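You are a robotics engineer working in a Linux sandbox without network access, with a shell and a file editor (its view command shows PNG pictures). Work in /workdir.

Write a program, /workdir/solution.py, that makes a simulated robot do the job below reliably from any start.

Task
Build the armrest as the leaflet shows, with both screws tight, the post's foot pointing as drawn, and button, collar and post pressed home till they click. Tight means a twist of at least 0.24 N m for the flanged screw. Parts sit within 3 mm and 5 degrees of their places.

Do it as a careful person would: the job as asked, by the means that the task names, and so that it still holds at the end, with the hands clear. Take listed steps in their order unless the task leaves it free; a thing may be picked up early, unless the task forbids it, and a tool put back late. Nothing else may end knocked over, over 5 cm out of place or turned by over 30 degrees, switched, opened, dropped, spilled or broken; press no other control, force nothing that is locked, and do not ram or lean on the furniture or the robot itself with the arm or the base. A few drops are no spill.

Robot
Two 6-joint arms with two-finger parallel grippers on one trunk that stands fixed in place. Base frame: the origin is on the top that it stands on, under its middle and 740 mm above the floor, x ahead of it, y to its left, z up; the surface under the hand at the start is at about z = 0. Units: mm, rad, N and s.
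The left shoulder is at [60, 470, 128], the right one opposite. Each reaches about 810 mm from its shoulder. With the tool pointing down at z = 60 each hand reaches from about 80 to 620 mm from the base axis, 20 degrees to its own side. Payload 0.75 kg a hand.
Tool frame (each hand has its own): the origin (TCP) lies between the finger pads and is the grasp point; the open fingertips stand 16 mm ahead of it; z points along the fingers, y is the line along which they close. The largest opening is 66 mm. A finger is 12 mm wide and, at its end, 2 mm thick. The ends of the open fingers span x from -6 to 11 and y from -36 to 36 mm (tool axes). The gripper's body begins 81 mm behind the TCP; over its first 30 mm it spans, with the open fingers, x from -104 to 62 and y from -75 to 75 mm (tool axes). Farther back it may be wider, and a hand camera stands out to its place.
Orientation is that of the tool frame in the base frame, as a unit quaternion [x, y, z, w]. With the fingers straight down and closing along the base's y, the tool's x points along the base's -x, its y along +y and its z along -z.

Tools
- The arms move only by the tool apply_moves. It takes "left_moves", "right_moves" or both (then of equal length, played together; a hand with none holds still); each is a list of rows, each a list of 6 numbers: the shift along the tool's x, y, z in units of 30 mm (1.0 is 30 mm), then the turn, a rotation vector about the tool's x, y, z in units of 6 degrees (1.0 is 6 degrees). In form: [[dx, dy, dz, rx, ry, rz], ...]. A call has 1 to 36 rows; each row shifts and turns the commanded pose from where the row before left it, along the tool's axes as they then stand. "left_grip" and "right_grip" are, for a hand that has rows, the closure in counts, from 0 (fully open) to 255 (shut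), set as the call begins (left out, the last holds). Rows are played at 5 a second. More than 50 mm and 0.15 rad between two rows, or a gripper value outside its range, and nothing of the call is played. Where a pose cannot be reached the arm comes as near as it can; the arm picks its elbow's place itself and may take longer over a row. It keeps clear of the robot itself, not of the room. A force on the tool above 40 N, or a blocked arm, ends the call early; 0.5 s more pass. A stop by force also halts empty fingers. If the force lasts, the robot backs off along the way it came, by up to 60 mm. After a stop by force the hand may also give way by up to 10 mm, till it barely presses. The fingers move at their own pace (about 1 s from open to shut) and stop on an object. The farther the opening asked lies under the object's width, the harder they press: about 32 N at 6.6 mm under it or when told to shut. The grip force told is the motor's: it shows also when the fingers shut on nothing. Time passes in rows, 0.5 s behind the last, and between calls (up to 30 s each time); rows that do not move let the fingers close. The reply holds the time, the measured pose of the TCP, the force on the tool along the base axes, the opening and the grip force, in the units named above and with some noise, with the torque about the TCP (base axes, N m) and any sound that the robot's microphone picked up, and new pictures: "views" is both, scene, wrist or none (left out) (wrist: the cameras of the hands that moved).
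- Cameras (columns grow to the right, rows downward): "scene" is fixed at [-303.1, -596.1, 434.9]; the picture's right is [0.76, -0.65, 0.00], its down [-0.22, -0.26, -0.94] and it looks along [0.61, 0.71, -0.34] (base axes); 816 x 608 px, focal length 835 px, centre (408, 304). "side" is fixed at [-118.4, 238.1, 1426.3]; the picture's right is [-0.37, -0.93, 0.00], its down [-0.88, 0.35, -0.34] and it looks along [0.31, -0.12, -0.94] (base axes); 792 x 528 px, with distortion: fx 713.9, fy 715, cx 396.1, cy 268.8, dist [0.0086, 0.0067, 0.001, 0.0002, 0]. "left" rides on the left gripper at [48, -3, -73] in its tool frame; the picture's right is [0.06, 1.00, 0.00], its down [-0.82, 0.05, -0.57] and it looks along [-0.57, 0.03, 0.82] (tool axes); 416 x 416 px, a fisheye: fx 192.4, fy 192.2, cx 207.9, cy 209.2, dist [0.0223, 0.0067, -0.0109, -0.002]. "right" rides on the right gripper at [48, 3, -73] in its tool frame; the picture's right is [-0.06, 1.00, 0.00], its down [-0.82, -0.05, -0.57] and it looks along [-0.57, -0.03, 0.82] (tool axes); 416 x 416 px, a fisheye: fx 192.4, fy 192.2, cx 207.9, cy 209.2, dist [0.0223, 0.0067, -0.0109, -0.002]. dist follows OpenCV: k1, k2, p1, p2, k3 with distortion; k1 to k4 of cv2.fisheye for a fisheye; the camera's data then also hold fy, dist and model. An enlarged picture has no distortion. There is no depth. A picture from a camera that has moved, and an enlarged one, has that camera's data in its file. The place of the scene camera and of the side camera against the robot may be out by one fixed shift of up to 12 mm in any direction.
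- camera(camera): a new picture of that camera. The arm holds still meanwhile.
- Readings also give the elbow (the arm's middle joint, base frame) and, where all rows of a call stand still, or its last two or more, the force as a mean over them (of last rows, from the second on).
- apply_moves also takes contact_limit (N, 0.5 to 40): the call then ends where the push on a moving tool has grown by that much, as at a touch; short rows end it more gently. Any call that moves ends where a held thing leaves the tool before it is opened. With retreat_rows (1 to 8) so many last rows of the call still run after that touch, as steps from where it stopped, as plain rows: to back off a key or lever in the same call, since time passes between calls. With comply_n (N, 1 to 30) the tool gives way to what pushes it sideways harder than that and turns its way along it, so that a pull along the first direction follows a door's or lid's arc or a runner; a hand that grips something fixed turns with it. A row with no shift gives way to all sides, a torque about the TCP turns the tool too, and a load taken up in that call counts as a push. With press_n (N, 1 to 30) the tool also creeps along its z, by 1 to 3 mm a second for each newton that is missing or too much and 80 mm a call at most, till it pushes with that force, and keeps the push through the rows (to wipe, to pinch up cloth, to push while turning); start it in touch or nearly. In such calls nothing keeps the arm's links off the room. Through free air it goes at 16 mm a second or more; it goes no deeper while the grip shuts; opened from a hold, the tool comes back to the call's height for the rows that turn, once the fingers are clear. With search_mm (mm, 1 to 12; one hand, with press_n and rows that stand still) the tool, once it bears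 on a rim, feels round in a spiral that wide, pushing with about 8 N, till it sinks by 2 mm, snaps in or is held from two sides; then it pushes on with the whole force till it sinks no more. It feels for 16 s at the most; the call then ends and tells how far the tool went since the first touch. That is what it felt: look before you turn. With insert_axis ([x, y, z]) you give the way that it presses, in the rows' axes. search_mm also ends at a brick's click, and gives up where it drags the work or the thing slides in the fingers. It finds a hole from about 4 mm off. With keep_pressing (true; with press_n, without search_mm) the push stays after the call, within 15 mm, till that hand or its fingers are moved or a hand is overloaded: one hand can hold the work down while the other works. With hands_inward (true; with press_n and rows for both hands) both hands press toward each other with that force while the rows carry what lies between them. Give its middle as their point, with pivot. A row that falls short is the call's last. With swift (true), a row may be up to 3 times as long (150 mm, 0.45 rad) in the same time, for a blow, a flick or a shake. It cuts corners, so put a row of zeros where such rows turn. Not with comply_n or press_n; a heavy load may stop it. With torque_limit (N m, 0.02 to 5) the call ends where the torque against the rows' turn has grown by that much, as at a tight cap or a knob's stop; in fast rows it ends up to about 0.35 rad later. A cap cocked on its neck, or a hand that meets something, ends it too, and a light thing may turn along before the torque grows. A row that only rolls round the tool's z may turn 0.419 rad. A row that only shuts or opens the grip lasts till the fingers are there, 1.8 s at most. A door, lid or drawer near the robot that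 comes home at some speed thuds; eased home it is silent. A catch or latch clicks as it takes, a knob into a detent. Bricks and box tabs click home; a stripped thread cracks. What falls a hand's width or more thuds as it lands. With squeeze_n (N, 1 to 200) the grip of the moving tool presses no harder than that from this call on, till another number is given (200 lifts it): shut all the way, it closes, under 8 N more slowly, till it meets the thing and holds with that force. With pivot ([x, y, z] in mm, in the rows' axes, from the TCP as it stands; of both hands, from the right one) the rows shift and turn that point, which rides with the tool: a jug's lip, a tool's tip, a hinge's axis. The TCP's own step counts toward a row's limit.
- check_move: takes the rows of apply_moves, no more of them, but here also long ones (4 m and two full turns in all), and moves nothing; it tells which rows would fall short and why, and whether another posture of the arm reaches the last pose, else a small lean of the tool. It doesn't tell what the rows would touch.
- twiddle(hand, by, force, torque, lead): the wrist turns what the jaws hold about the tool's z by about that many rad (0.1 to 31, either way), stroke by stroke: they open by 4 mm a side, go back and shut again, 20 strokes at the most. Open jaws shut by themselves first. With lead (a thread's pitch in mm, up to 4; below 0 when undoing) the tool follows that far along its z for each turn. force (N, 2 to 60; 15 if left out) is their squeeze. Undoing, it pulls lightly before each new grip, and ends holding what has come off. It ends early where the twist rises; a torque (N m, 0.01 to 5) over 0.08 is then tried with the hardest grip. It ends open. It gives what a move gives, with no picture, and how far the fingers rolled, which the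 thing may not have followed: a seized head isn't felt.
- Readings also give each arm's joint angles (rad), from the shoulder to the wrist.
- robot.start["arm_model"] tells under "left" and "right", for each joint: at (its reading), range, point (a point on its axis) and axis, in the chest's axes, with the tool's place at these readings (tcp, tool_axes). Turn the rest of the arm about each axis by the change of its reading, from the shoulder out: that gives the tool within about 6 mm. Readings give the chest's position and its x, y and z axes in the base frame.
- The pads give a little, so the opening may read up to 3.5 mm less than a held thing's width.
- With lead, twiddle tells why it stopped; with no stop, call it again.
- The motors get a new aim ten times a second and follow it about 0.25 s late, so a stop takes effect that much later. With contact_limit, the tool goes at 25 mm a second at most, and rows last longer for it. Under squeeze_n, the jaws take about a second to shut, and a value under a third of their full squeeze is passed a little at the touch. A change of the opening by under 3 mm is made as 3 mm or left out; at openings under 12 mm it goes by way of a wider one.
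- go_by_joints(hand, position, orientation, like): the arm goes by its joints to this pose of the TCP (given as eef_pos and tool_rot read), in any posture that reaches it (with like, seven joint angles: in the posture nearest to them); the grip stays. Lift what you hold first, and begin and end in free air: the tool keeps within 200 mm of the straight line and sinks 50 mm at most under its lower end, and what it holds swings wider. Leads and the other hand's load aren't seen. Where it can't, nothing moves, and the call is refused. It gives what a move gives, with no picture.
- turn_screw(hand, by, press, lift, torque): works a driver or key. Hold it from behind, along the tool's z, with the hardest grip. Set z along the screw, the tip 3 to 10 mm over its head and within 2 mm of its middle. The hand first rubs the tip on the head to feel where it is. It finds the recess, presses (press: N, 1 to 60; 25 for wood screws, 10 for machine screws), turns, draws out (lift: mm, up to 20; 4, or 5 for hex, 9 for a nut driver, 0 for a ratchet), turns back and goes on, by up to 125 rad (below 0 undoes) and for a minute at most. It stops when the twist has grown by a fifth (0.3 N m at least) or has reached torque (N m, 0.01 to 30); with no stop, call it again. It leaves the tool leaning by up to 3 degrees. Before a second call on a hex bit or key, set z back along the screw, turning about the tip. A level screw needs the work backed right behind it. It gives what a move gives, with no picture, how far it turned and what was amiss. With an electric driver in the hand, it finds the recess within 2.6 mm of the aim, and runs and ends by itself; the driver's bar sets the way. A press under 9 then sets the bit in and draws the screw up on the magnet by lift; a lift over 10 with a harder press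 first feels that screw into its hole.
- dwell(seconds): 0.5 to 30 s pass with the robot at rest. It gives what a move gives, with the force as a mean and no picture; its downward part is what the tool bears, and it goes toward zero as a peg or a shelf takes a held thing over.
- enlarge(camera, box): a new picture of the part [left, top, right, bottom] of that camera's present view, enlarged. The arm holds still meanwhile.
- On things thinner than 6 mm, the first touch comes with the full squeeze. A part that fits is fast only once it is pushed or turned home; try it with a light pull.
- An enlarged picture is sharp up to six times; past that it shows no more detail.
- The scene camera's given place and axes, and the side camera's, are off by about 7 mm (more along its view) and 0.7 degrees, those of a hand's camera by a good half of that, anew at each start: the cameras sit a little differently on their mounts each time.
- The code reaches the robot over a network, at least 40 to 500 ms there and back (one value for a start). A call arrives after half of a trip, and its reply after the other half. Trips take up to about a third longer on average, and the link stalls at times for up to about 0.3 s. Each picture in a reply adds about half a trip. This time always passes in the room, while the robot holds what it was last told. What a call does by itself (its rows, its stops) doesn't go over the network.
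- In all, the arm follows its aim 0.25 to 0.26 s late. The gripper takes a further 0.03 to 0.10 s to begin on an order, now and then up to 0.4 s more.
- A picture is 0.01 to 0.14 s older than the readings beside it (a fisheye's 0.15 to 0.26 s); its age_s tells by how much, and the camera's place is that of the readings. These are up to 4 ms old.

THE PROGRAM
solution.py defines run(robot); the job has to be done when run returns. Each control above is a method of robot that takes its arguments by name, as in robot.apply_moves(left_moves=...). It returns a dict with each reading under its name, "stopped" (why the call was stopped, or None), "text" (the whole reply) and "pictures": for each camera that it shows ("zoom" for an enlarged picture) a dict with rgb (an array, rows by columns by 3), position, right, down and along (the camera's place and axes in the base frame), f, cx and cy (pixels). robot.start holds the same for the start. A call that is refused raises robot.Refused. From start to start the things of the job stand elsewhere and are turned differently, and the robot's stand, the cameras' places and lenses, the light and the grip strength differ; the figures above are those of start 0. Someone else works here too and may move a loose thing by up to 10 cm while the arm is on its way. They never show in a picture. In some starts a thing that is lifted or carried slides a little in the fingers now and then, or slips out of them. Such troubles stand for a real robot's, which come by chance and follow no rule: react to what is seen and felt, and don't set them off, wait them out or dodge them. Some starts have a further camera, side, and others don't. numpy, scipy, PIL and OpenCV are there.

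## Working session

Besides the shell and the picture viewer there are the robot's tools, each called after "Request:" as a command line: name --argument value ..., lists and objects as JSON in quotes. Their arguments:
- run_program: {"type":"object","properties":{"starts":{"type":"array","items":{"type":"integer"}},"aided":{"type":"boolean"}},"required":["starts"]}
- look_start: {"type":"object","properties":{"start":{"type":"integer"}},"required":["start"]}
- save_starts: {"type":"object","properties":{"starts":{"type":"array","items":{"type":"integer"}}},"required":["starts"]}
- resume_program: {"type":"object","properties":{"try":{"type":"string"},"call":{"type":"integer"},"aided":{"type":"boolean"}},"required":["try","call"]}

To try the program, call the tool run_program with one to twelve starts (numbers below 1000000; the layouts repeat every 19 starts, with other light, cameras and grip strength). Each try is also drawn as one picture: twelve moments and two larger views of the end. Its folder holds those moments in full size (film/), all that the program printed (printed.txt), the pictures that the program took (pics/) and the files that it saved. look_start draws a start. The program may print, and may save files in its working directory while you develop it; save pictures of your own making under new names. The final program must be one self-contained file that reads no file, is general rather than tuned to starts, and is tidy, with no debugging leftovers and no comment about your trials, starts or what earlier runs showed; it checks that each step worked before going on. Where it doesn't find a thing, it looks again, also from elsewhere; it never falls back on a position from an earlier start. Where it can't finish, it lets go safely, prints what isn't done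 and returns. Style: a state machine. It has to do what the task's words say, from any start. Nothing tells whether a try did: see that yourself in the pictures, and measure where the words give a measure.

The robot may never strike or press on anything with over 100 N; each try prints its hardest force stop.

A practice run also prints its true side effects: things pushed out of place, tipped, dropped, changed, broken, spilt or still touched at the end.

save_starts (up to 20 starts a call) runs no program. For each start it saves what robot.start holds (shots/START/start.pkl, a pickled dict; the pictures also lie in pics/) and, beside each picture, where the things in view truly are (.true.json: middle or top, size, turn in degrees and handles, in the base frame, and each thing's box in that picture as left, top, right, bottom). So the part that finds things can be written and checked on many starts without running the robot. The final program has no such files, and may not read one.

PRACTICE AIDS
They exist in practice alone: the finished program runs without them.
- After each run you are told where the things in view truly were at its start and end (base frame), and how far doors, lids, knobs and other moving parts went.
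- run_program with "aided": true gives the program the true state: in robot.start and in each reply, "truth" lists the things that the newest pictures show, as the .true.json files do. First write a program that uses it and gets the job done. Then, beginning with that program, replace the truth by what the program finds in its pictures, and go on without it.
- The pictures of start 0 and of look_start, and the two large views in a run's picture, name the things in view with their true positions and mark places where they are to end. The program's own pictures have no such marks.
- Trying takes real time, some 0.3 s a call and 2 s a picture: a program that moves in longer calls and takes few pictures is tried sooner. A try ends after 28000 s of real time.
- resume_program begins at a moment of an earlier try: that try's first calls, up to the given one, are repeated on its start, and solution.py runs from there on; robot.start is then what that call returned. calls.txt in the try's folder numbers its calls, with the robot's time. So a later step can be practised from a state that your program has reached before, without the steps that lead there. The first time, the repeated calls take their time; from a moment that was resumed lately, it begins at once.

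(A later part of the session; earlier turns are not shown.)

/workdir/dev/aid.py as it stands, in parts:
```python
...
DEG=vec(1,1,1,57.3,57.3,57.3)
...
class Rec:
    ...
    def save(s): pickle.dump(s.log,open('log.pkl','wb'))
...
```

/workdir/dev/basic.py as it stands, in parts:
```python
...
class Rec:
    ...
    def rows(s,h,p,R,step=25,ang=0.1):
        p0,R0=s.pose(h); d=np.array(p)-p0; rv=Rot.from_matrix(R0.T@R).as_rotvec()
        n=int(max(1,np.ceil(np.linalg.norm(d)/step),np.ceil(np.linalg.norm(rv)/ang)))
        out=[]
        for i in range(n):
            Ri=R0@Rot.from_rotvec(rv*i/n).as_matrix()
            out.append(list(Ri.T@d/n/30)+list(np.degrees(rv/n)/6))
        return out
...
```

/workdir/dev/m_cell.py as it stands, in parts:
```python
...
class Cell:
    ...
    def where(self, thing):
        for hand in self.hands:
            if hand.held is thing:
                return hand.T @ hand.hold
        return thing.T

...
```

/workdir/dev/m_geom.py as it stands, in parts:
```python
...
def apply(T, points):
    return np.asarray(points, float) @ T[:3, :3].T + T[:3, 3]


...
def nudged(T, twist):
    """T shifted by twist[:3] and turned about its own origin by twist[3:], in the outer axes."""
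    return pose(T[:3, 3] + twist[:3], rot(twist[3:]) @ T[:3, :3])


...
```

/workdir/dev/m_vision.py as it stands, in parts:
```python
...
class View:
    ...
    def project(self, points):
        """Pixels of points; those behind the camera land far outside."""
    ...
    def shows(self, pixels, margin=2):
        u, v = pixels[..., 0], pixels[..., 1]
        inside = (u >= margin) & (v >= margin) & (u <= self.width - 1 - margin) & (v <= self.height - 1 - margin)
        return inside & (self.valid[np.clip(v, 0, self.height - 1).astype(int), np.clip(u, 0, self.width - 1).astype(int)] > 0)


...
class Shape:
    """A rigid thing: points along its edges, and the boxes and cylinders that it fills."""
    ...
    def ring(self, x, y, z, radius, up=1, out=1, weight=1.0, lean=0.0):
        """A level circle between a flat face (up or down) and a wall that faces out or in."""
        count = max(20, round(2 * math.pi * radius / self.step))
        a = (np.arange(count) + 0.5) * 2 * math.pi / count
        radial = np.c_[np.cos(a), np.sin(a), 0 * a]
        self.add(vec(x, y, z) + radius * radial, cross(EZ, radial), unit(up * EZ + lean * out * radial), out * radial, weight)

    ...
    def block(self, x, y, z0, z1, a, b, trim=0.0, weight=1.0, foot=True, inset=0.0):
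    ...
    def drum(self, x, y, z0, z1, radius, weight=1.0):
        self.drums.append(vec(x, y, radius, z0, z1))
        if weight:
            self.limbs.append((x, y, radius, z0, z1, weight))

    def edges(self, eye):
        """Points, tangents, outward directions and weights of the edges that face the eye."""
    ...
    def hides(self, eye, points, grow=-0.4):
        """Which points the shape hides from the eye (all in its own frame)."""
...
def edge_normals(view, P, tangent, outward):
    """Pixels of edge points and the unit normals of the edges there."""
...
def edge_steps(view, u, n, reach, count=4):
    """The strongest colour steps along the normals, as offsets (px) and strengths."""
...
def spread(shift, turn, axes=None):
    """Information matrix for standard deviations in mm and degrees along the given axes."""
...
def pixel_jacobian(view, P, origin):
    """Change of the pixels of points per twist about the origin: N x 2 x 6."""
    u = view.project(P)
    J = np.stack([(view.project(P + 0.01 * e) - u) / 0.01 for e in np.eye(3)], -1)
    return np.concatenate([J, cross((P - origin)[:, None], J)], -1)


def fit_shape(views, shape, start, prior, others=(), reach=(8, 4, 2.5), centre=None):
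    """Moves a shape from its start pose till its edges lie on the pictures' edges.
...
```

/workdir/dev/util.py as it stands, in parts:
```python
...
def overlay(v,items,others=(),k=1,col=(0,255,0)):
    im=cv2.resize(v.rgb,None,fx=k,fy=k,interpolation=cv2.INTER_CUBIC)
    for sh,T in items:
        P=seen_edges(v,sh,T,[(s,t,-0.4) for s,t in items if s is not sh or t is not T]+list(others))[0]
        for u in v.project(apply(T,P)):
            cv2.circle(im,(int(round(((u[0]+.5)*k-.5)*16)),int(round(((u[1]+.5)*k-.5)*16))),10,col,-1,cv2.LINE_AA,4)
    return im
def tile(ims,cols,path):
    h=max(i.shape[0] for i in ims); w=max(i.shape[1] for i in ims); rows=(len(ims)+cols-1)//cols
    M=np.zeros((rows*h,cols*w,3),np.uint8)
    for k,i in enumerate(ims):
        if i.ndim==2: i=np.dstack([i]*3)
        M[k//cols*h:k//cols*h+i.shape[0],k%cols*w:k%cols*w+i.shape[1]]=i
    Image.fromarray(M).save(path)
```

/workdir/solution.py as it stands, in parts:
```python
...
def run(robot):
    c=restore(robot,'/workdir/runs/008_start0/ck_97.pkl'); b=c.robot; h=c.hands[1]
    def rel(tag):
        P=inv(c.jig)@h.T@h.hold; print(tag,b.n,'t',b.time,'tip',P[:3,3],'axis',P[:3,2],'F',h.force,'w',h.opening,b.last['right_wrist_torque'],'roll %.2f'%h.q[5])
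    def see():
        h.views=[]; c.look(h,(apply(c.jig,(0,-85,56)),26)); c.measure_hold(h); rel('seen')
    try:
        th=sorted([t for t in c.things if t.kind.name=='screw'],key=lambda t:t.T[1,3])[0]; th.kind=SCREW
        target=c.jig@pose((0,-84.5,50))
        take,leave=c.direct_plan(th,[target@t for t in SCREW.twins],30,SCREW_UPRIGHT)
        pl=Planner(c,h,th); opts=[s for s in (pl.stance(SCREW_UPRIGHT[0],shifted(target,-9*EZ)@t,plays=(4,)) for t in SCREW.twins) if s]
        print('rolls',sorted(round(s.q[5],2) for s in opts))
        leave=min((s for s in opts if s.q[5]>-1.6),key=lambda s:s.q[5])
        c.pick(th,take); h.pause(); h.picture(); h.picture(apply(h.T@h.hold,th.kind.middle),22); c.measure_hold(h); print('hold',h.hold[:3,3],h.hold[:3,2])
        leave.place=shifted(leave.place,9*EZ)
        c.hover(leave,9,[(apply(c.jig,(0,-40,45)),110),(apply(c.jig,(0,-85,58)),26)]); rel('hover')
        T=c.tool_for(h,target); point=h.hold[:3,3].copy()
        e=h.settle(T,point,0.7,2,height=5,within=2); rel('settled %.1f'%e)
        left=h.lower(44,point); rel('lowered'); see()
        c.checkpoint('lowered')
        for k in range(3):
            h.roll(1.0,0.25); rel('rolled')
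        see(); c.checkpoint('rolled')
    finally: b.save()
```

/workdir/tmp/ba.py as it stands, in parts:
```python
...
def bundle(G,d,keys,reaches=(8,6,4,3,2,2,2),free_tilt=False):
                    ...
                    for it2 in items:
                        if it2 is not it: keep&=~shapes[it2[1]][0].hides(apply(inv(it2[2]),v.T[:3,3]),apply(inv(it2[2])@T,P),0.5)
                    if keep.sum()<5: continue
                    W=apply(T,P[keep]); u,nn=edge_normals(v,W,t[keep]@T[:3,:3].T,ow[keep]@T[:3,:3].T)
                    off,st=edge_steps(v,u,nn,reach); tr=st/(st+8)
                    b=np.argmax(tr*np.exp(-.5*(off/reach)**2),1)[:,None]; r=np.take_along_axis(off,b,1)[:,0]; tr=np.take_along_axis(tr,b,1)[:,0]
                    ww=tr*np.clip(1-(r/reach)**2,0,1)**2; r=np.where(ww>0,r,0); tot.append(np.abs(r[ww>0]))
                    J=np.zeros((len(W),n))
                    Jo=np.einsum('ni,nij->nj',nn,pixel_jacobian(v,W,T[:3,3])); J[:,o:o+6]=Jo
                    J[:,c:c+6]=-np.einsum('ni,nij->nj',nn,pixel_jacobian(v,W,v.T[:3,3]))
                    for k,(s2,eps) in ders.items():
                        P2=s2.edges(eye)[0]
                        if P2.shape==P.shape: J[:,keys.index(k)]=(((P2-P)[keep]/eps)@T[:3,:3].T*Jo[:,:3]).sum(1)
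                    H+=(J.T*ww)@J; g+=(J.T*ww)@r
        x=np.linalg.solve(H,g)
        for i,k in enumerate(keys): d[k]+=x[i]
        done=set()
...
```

Request:
resume_program --try "008_start0" --call 97

```text
start 0: the program crashed; ended at 114 s after 0 calls; force stops 0; side effects: none; picture: runs/011_start0/film.png
truly, at the start (base frame, mm): backing plate middle [335.0, 240.0, 24.0], turned 0.0 degrees; arm sleeve middle [313.0, 434.0, 50.0], turned 164.0 degrees; button spring middle [269.0, 114.0, 13.0], turned -168.0 degrees; flanged screw middle [470.0, 62.0, 9.0], turned 33.0 degrees; flanged screw middle [369.0, -191.0, 9.0], turned -156.0 degrees; height button middle [323.0, -183.0, 11.0], turned -7.0 degrees; guide collar middle [120.0, -142.0, 9.0], turned 159.0 degrees; arm post middle [483.0, -111.0, 24.0], turned 1.0 degrees; arm pad middle [345.0, 35.0, 31.0], turned -90.0 degrees; cross screwdriver middle [435.0, -284.0, 15.0], turned -24.0 degrees; leaflet middle [629.0, 75.0, 133.0], turned -90.0 degrees
truly, at the end (base frame, mm): backing plate middle [345.0, 34.0, 40.0], turned -90.0 degrees; arm sleeve middle [344.0, 34.0, 92.0], turned -90.0 degrees; button spring middle [269.0, 114.0, 13.0], turned -168.0 degrees; flanged screw middle [470.0, 62.0, 9.0], turned 33.0 degrees; flanged screw middle [369.0, -191.0, 9.0], turned -156.0 degrees; height button middle [323.0, -183.0, 11.0], turned -7.0 degrees; guide collar middle [120.0, -142.0, 9.0], turned 159.0 degrees; arm post middle [483.0, -111.0, 24.0], turned 1.0 degrees; arm pad middle [344.0, 35.0, 31.0], turned -90.0 degrees; leaflet middle [629.0, 75.0, 133.0], turned -90.0 degrees; cross screwdriver middle [435.0, -284.0, 15.0], turned -24.0 degrees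; marker pen middle [655.0, -405.0, 9.0], turned -105.0 degrees
rolls []
Traceback (most recent call last):
  File "solution.py", line 15, in run
    leave=min((s for s in opts if s.q[5]>-1.6),key=lambda s:s.q[5])
ValueError: min() iterable argument is empty
```

```bash
cd /workdir; sed -i 's/shifted(target,-9\*EZ)/shifted(target,-6*EZ)/; s/shifted(leave.place,9\*EZ)/shifted(leave.place,6*EZ)/' solution.py
```

```text
(no output)
```

Request:
resume_program --try "008_start0" --call 97

```text
start 0: the program ran to its end; ended at 153 s after 33 calls; force stops 0; side effects: ar screw1 is still touched; picture: runs/012_start0/film.png
truly, at the start (base frame, mm): backing plate middle [335.0, 240.0, 24.0], turned 0.0 degrees; arm sleeve middle [313.0, 434.0, 50.0], turned 164.0 degrees; button spring middle [269.0, 114.0, 13.0], turned -168.0 degrees; flanged screw middle [470.0, 62.0, 9.0], turned 33.0 degrees; flanged screw middle [369.0, -191.0, 9.0], turned -156.0 degrees; height button middle [323.0, -183.0, 11.0], turned -7.0 degrees; guide collar middle [120.0, -142.0, 9.0], turned 159.0 degrees; arm post middle [483.0, -111.0, 24.0], turned 1.0 degrees; arm pad middle [345.0, 35.0, 31.0], turned -90.0 degrees; cross screwdriver middle [435.0, -284.0, 15.0], turned -24.0 degrees; leaflet middle [629.0, 75.0, 133.0], turned -90.0 degrees
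truly, at the end (base frame, mm): backing plate middle [346.0, 36.0, 40.0], turned -90.0 degrees; arm sleeve middle [345.0, 36.0, 92.0], turned -90.0 degrees; button spring middle [269.0, 114.0, 13.0], turned -168.0 degrees; flanged screw middle [470.0, 62.0, 9.0], turned 33.0 degrees; flanged screw middle [346.0, -49.0, 53.0], turned 156.0 degrees; height button middle [323.0, -183.0, 11.0], turned -7.0 degrees; guide collar middle [120.0, -142.0, 9.0], turned 159.0 degrees; arm post middle [483.0, -111.0, 24.0], turned 1.0 degrees; arm pad middle [346.0, 36.0, 31.0], turned -90.0 degrees; cross screwdriver middle [435.0, -284.0, 15.0], turned -24.0 degrees; leaflet middle [629.0, 75.0, 133.0], turned -90.0 degrees; insulating tape middle [635.0, 515.0, 10.0], turned -90.0 degrees
rolls [np.float64(-2.93), np.float64(-1.36), np.float64(-1.1), np.float64(-0.83), np.float64(-0.57), np.float64(-0.31), np.float64(-0.05), np.float64(0.21), np.float64(1.78)]
102 122s inspect r screw share 0.97 n 153 rms 0.41 moved [ 0.84  0.03 -0.95  0.43 -0.99 -0.02] p [ 369.84 -190.97   -0.95] #9
105 127s at grasp r [ 0.12 -0.29  0.26 -0.   -0.   -0.  ]
107 129s closed r 18.5 31.6 20
111 132s hold r screw share 0.94 n 110 rms 0.43 moved [ 0.67 -0.02 -0.04  0.06  0.18  0.01] p [ 370.28 -190.81   24.16] #10
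hold [ 0.45 -0.1  25.91] [-0.01 -0.   -1.  ]
117 140s hold r screw share 0.98 n 115 rms 0.49 moved [ 0.01 -0.42  0.63 -0.78  0.38 -0.01] p [344.68 -49.7   58.61] #11
hover 117 t 140.3 tip [ -0.32 -84.7   58.61] axis [0.   0.02 1.  ] F [-0.13  0.26  1.51] w 18.5 [-0.2, 0.09, 0.03] roll -1.36
settled 0.7 120 t 144.2 tip [ -0.02 -84.43  53.71] axis [0.01 0.02 1.  ] F [-4.9 -6.8 -0.2] w 18.5 [-0.01, -0.04, -0.03] roll -1.36
lowered 121 t 145.5 tip [  0.87 -83.69  49.22] axis [0.01 0.02 1.  ] F [-0.7  0.7  7.4] w 18.5 [-0.17, 0.11, 0.03] roll -1.36
124 146s hold r screw share 0.98 n 116 rms 0.48 moved [ 0.07 -0.05  0.12  0.05 -0.14  0.  ] p [345.69 -48.5   49.27] #12
seen 124 t 146.4 tip [  0.69 -83.5   49.27] axis [0.01 0.02 1.  ] F [-0.82 -0.67  7.34] w 18.5 [-0.13, 0.03, 0.06] roll -1.36
checkpoint 124 lowered
rolled 125 t 148.8 tip [ -0.27 -83.78  44.5 ] axis [0.03 0.01 1.  ] F [-0.4 -1.2  2.5] w 18.5 [-0.05, 0.15, 0.03] roll -0.37
rolled 126 t 150.3 tip [  0.22 -84.15  44.49] axis [ 0.02 -0.01  1.  ] F [-3.5 -6.7  0.9] w 18.5 [0.27, -0.02, -0.03] roll 0.63
rolled 127 t 151.9 tip [  0.71 -83.61  46.9 ] axis [ 0.   -0.02  1.  ] F [-2.  -3.7  9.6] w 18.5 [-0.08, -0.03, 0.05] roll 1.63
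130 153s hold r screw share 0.91 n 111 rms 0.40 moved [ 0.94 -1.19 -2.92 -2.3  -0.58 -0.02] p [346.43 -49.43  44.45] #13
seen 130 t 152.8 tip [  1.43 -84.43  44.45] axis [-0.01  0.02  1.  ] F [-1.75 -3.34  9.98] w 18.5 [-0.11, 0.04, 0.01] roll 1.63
checkpoint 130 rolled
```

```bash
cd /workdir; python3 - <<'E'
from PIL import Image
import glob
a=Image.open('runs/012_start0/film.png'); print(a.size)
b=Image.open(glob.glob('runs/012_start0/n013*')[0])
M=Image.new('RGB',(1300,830)); M.paste(a.crop((0,600,1280,1010)),(0,0)); M.paste(b,(0,412)); M.save('tmp/m1.png')
E
python3 dev/trace.py 012_start0 right 15 35 2>&1 | cut -c1-220
```

```text
(1280, 1000)
15 21 dA [ 241  274 -586   13  351 -999] dq [ 237  244 -587   13  357 -999] a-q [ 3  3 -7 10  1 -6] p [347.1 -61.3 103.8] F [-5.0, -7.6, -2.5] 18.5
16 5 dA [ -5   6  57   6 -66   6] dq [  0   7  48   6 -62   1] a-q [-1  1  1 11 -3  0] p [346.4 -60.9  86. ] F [1.3, 2.1, 2.4] 18.5
17 1 dA [0 0 0 0 0 0] dq [ 0  0  1  0 -1  0] a-q [-1  1  1 11 -2  0] p [346.4 -60.8  85.8] F [-0.6, -0.4, 1.5] 18.5
21 1 dA [  0   8   0   0 -11  -8] dq [ 0  6  2  0 -5 -2] a-q [-1  3 -1 11 -7 -6] p [346.6 -60.5  82.2] F [-2.2, -3.1, 0.9] 18.5
22 1 dA [ 0  0  0  0 -3  0] dq [0 0 0 0 0 0] a-q [ -1   2  -1  11 -10  -6] p [346.7 -60.5  82.1] F [-1.7, -1.9, 0.5] 18.5
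23 1 dA [ 0  0  0  0 -2  0] dq [ 0  3 -1  0  0  1] a-q [ -1   0   0  11 -12  -7] p [346.8 -60.4  81. ] F [-4.9, -6.8, -0.2] 18.5
24 3 dA [ 0 22  0  0  0  0] dq [ 0  8  1 -1 -9  0] a-q [-1 13 -1 12 -2 -6] p [347.7 -59.7  76.5] F [-0.7, 0.7, 7.4] 18.5
25 1 dA [0 0 0 0 0 0] dq [0 0 0 0 0 0] a-q [-1 13 -2 12 -3 -6] p [347.5 -59.8  76.2] F [-1.8, -0.8, 7.9] 18.5
28 4 dA [  0   0   0   0   0 999] dq [  0  10  -2   0   2 988] a-q [-1  3  1 12 -4  6] p [347.1 -59.9  71.8] F [-0.4, -1.2, 2.5] 18.5
29 4 dA [  0   0   0   0   0 999] dq [ -2   0   0   0   2 999] a-q [ 1  3  1 12 -6  4] p [347.9 -60.7  71.8] F [-3.5, -6.7, 0.9] 18.5
30 4 dA [  0   0   0   0   0 999] dq [ -1  -5   0   1   0 999] a-q [ 2  8  0 11 -6  4] p [348.1 -60.7  74.2] F [-2.0, -3.7, 9.6] 18.5
31 1 dA [0 0 0 0 0 0] dq [0 0 0 0 0 2] a-q [ 2  8  0 11 -6  2] p [348.1 -60.7  74.3] F [-0.3, -2.4, 8.9] 18.5
```

View /workdir/tmp/m1.png

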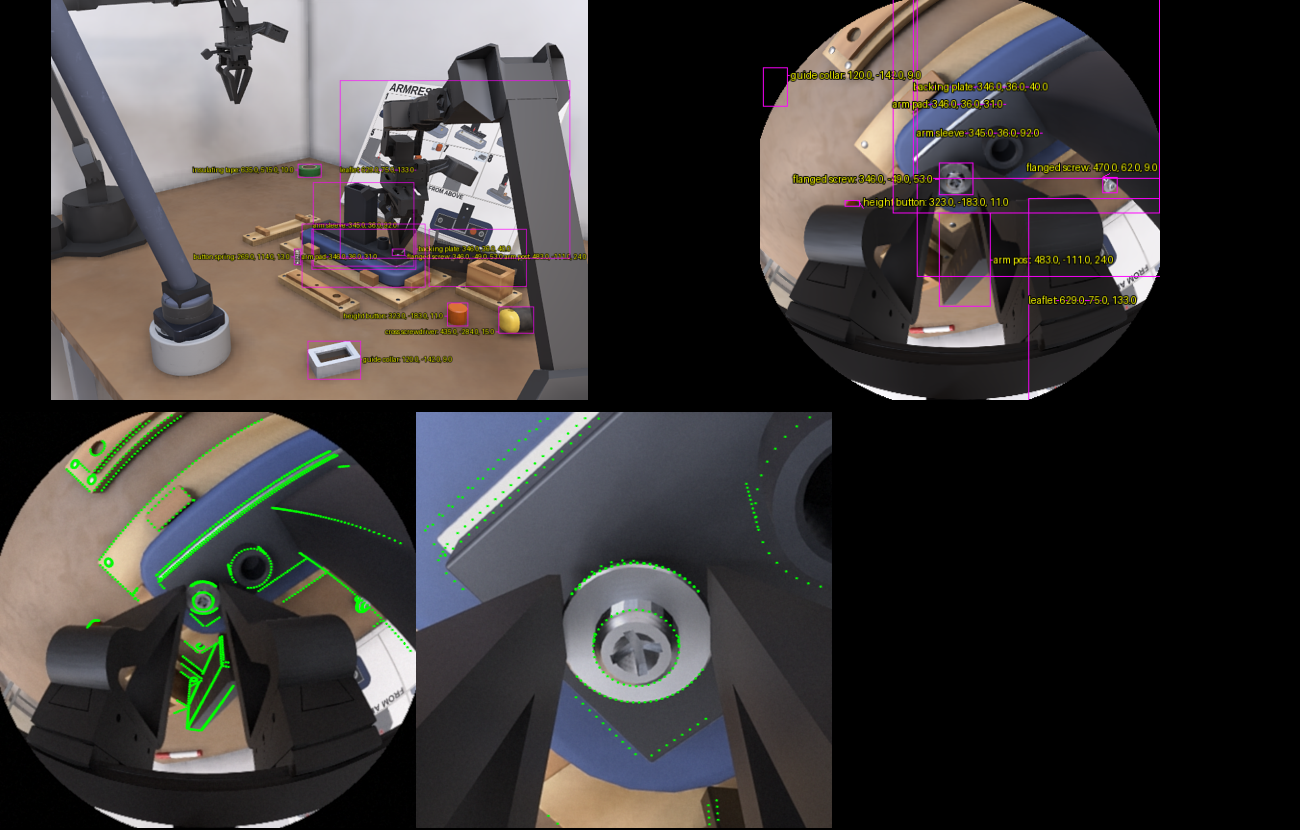

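```bash
cd /workdir; cat > dev/ba2.py <<'E'
"""dimension adjustment: groups of (views,[(maker,T,prior)]) with free object poses, cameras fixed"""
from aid import *
from util import *
def bundle(G,d,keys,reaches=(8,6,4,3,2,2,2),sigma=2.0):
    d0=dict(d)
    for reach in reaches:
        n=len(keys)+6*len(G); H=np.zeros((n,n)); g=np.zeros(n); tot=[]
        for i,k in enumerate(keys): H[i,i]=1/sigma**2; g[i]=(d0[k]-d[k])/sigma**2
        shapes={}
        for gi,it in enumerate(G):
            V,m,T,prior,T0,others=it; o=len(keys)+6*gi
            H[o:o+6,o:o+6]+=prior; g[o:o+6]+=prior@gap(T0,T)
            if m not in shapes:
                s=m(d); ders={}
                for k in keys:
                    for eps in (1e-3,-1e-3):
                        s2=m({**d,k:d[k]+eps})
                        if s2.rows.shape==s.rows.shape: ders[k]=(s2,eps); break
                shapes[m]=(s,ders)
            s,ders=shapes[m]
            for v in V:
                eye=apply(inv(T),v.T[:3,3]); P,t,ow,w=s.edges(eye)
                keep=v.shows(v.project(apply(T,P)),3)&~s.hides(eye,P+0.5*ow)
                for sh,To,gr in others: keep&=~sh.hides(apply(inv(To),v.T[:3,3]),apply(inv(To)@T,P),gr)
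                if keep.sum()<5: continue
                W=apply(T,P[keep]); u,nn=edge_normals(v,W,t[keep]@T[:3,:3].T,ow[keep]@T[:3,:3].T)
                off,st=edge_steps(v,u,nn,reach); tr=st/(st+8)
                b=np.argmax(tr*np.exp(-.5*(off/reach)**2),1)[:,None]; r=np.take_along_axis(off,b,1)[:,0]; tr=np.take_along_axis(tr,b,1)[:,0]
                ww=tr*np.clip(1-(r/reach)**2,0,1)**2; r=np.where(ww>0,r,0); tot.append(np.abs(r[ww>0]))
                J=np.zeros((len(W),n)); Jo=np.einsum('ni,nij->nj',nn,pixel_jacobian(v,W,T[:3,3])); J[:,o:o+6]=Jo
                for k,(s2,eps) in ders.items():
                    P2=s2.edges(eye)[0]
                    if P2.shape==P.shape: J[:,keys.index(k)]=(((P2-P)[keep]/eps)@T[:3,:3].T*Jo[:,:3]).sum(1)
                H+=(J.T*ww)@J; g+=(J.T*ww)@r
        x=np.linalg.solve(H,g)
        for i,k in enumerate(keys): d[k]+=x[i]
        for gi,it in enumerate(G): it[2]=nudged(it[2],x[len(keys)+6*gi:][:6])
    sd=np.sqrt(np.diag(np.linalg.inv(H)))
    print('med',np.median(np.concatenate(tot)).round(3),{k:'%.2f±%.2f'%(d[k],sd[i]) for i,k in enumerate(keys)})
    return d
E
cat > tmp/t18.py <<'E'
import sys; sys.path.insert(0,'/workdir/dev')
from ba2 import *
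def sleeve(d):
    s=Shape(1.2); s.block(0,0,0,d['st'],d['sa'],d['sb'],trim=2,foot=False,inset=0.5)
    for a in (1,-1): s.ring(a*85,0,d['st'],d['shr'],out=-1)
    s.block(0,0,d['st'],d['tz'],d['ta'],d['tb'],trim=2,inset=d['tin'],foot=False)
    s.drum(d['boss'],0,d['st'],d['boss_z'],d['boss_r']); s.ring(d['boss'],0,d['boss_z'],d['boss_r']); s.ring(d['boss'],0,d['boss_z']-d['boss_c'],d['boss_i'],out=-1)
    s.ring(d['boss'],0,d['boss_z'],d['boss_o'],out=-1)
    s.ring(d['boss'],0,d['st'],d['boss_r'],up=-1)
    return s
d=dict(st=8,sa=100,sb=21,shr=7.05,tz=100,ta=25.6,tb=15.6,tin=.65,boss=53,boss_z=24,boss_r=10,boss_c=1,boss_i=6.2,boss_o=7.5)
G=[]
for f in ('008_start0/ck_97','008_start9/ck_93','008_start0/ck_128','010_start0/ck_128','012_start0/ck_124','012_start0/ck_130'):
    c=pickle.load(open(f'runs/{f}.pkl','rb')); th=[t for t in c.things if t.kind.name=='sleeve'][0]
    for h in c.hands:
        if h.views:
            V=sorted(h.views,key=lambda v:v.f); oth=[(h.held.kind.shape,h.T@h.hold,1)] if h.held else []
            T=fit_shape(V,SLEEVE.shape,th.T,spread((2,2,1),(.4,.4,1)),oth,(10,6,3)).T
            G.append([V,sleeve,T,spread((2,2,1),(.4,.4,1)),th.T,oth]); print(f,len(V),gap(T,th.T)*DEG)
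bundle(G,d,[k for k in d if k not in('sa',)])
ims=[]
for V,m,T,*_ in G:
    v=V[0] if V[-1].f>900 else V[-1]; u=v.project(apply(T,(53,0,20))).astype(int); im=overlay(v,[(m(d),T)],k=5)
    a,b=max(0,u[1]*5-250),max(0,u[0]*5-250); ims.append((255*(im[a:a+500,b:b+500]/255)**.6).astype(np.uint8))
tile(ims,3,'tmp/m1.png')
E
python3 tmp/t18.py
```

```text
008_start0/ck_97 2 [ 0.1  -0.71 -0.33 -0.03 -0.26  0.27]
008_start9/ck_93 2 [ 0.98 -0.26 -1.35  0.03 -0.12 -0.14]
008_start0/ck_128 2 [-1.08 -1.58 -0.42 -1.48  0.3   0.21]
010_start0/ck_128 2 [-0.03  0.62 -1.18 -1.18  0.11  0.1 ]
012_start0/ck_124 2 [-0.68 -0.31 -0.35 -0.73  0.37  0.34]
012_start0/ck_130 2 [ 0.37  1.07 -0.43 -0.92  1.19  0.14]
med 0.387 {'st': '7.85±0.44', 'sb': '21.00±0.05', 'shr': '7.05±0.04', 'tz': '104.17±0.73', 'ta': '22.83±0.17', 'tb': '14.96±0.10', 'tin': '-1.01±0.08', 'boss': '53.15±0.11', 'boss_z': '23.37±0.44', 'boss_r': '9.19±0.05', 'boss_c': '1.00±2.00', 'boss_i': '6.20±2.00', 'boss_o': '6.35±0.06'}
```

View /workdir/tmp/m1.png

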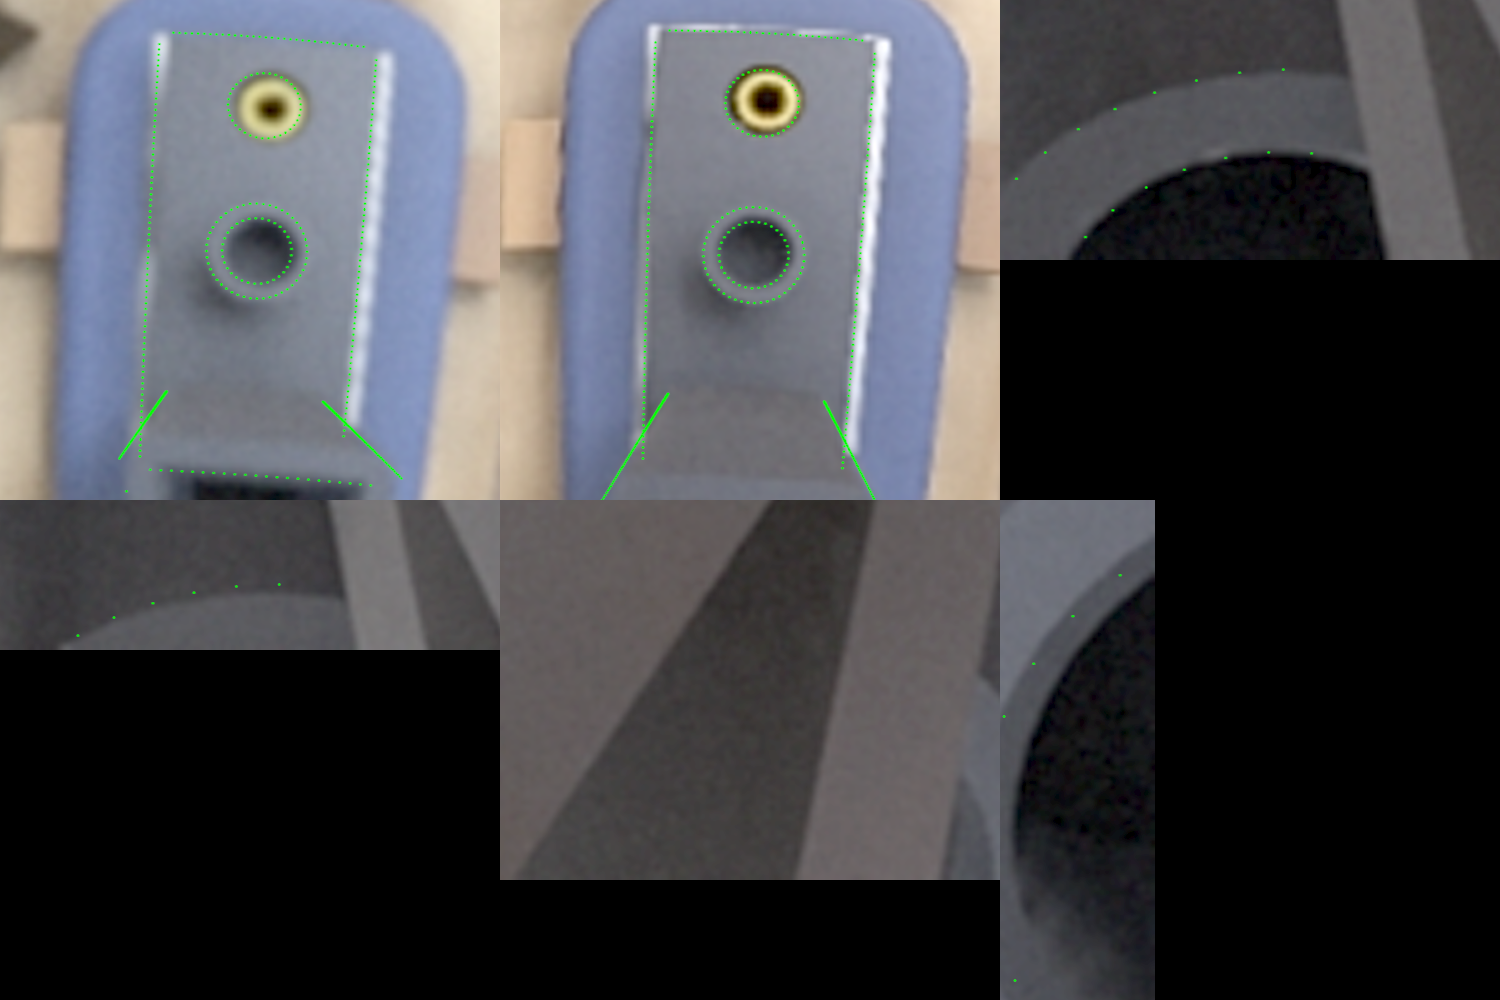

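```bash
cd /workdir; ls; wc -l dev/*.py; ls runs | tail -20; nproc; free -g
```

```text
dev
pics
runs
shots
solution.py
start0
tmp
tools_montage.py
   64 dev/aid.py
   40 dev/ba2.py
   45 dev/basic.py
   10 dev/fake.py
   66 dev/m_cell.py
  101 dev/m_geom.py
  333 dev/m_hand.py
   77 dev/m_kin.py
   66 dev/m_parts.py
  181 dev/m_plan.py
  175 dev/m_shapes.py
  118 dev/m_skill.py
  324 dev/m_vision.py
   31 dev/mover.py
   73 dev/param.py
   23 dev/trace.py
   36 dev/util.py
 1763 total
002_start7
003_start7
004_start0
004_start14
005_start14
005_start9
006_start5
007_start14
007_start9
008_start0
008_start9
009_start0
009_start9
010_start0
011_start0
012_start0
2
               total        used        free      shared  buff/cache   available
Mem:               3           0           3           0           0           3
Swap:              0           0           0
```

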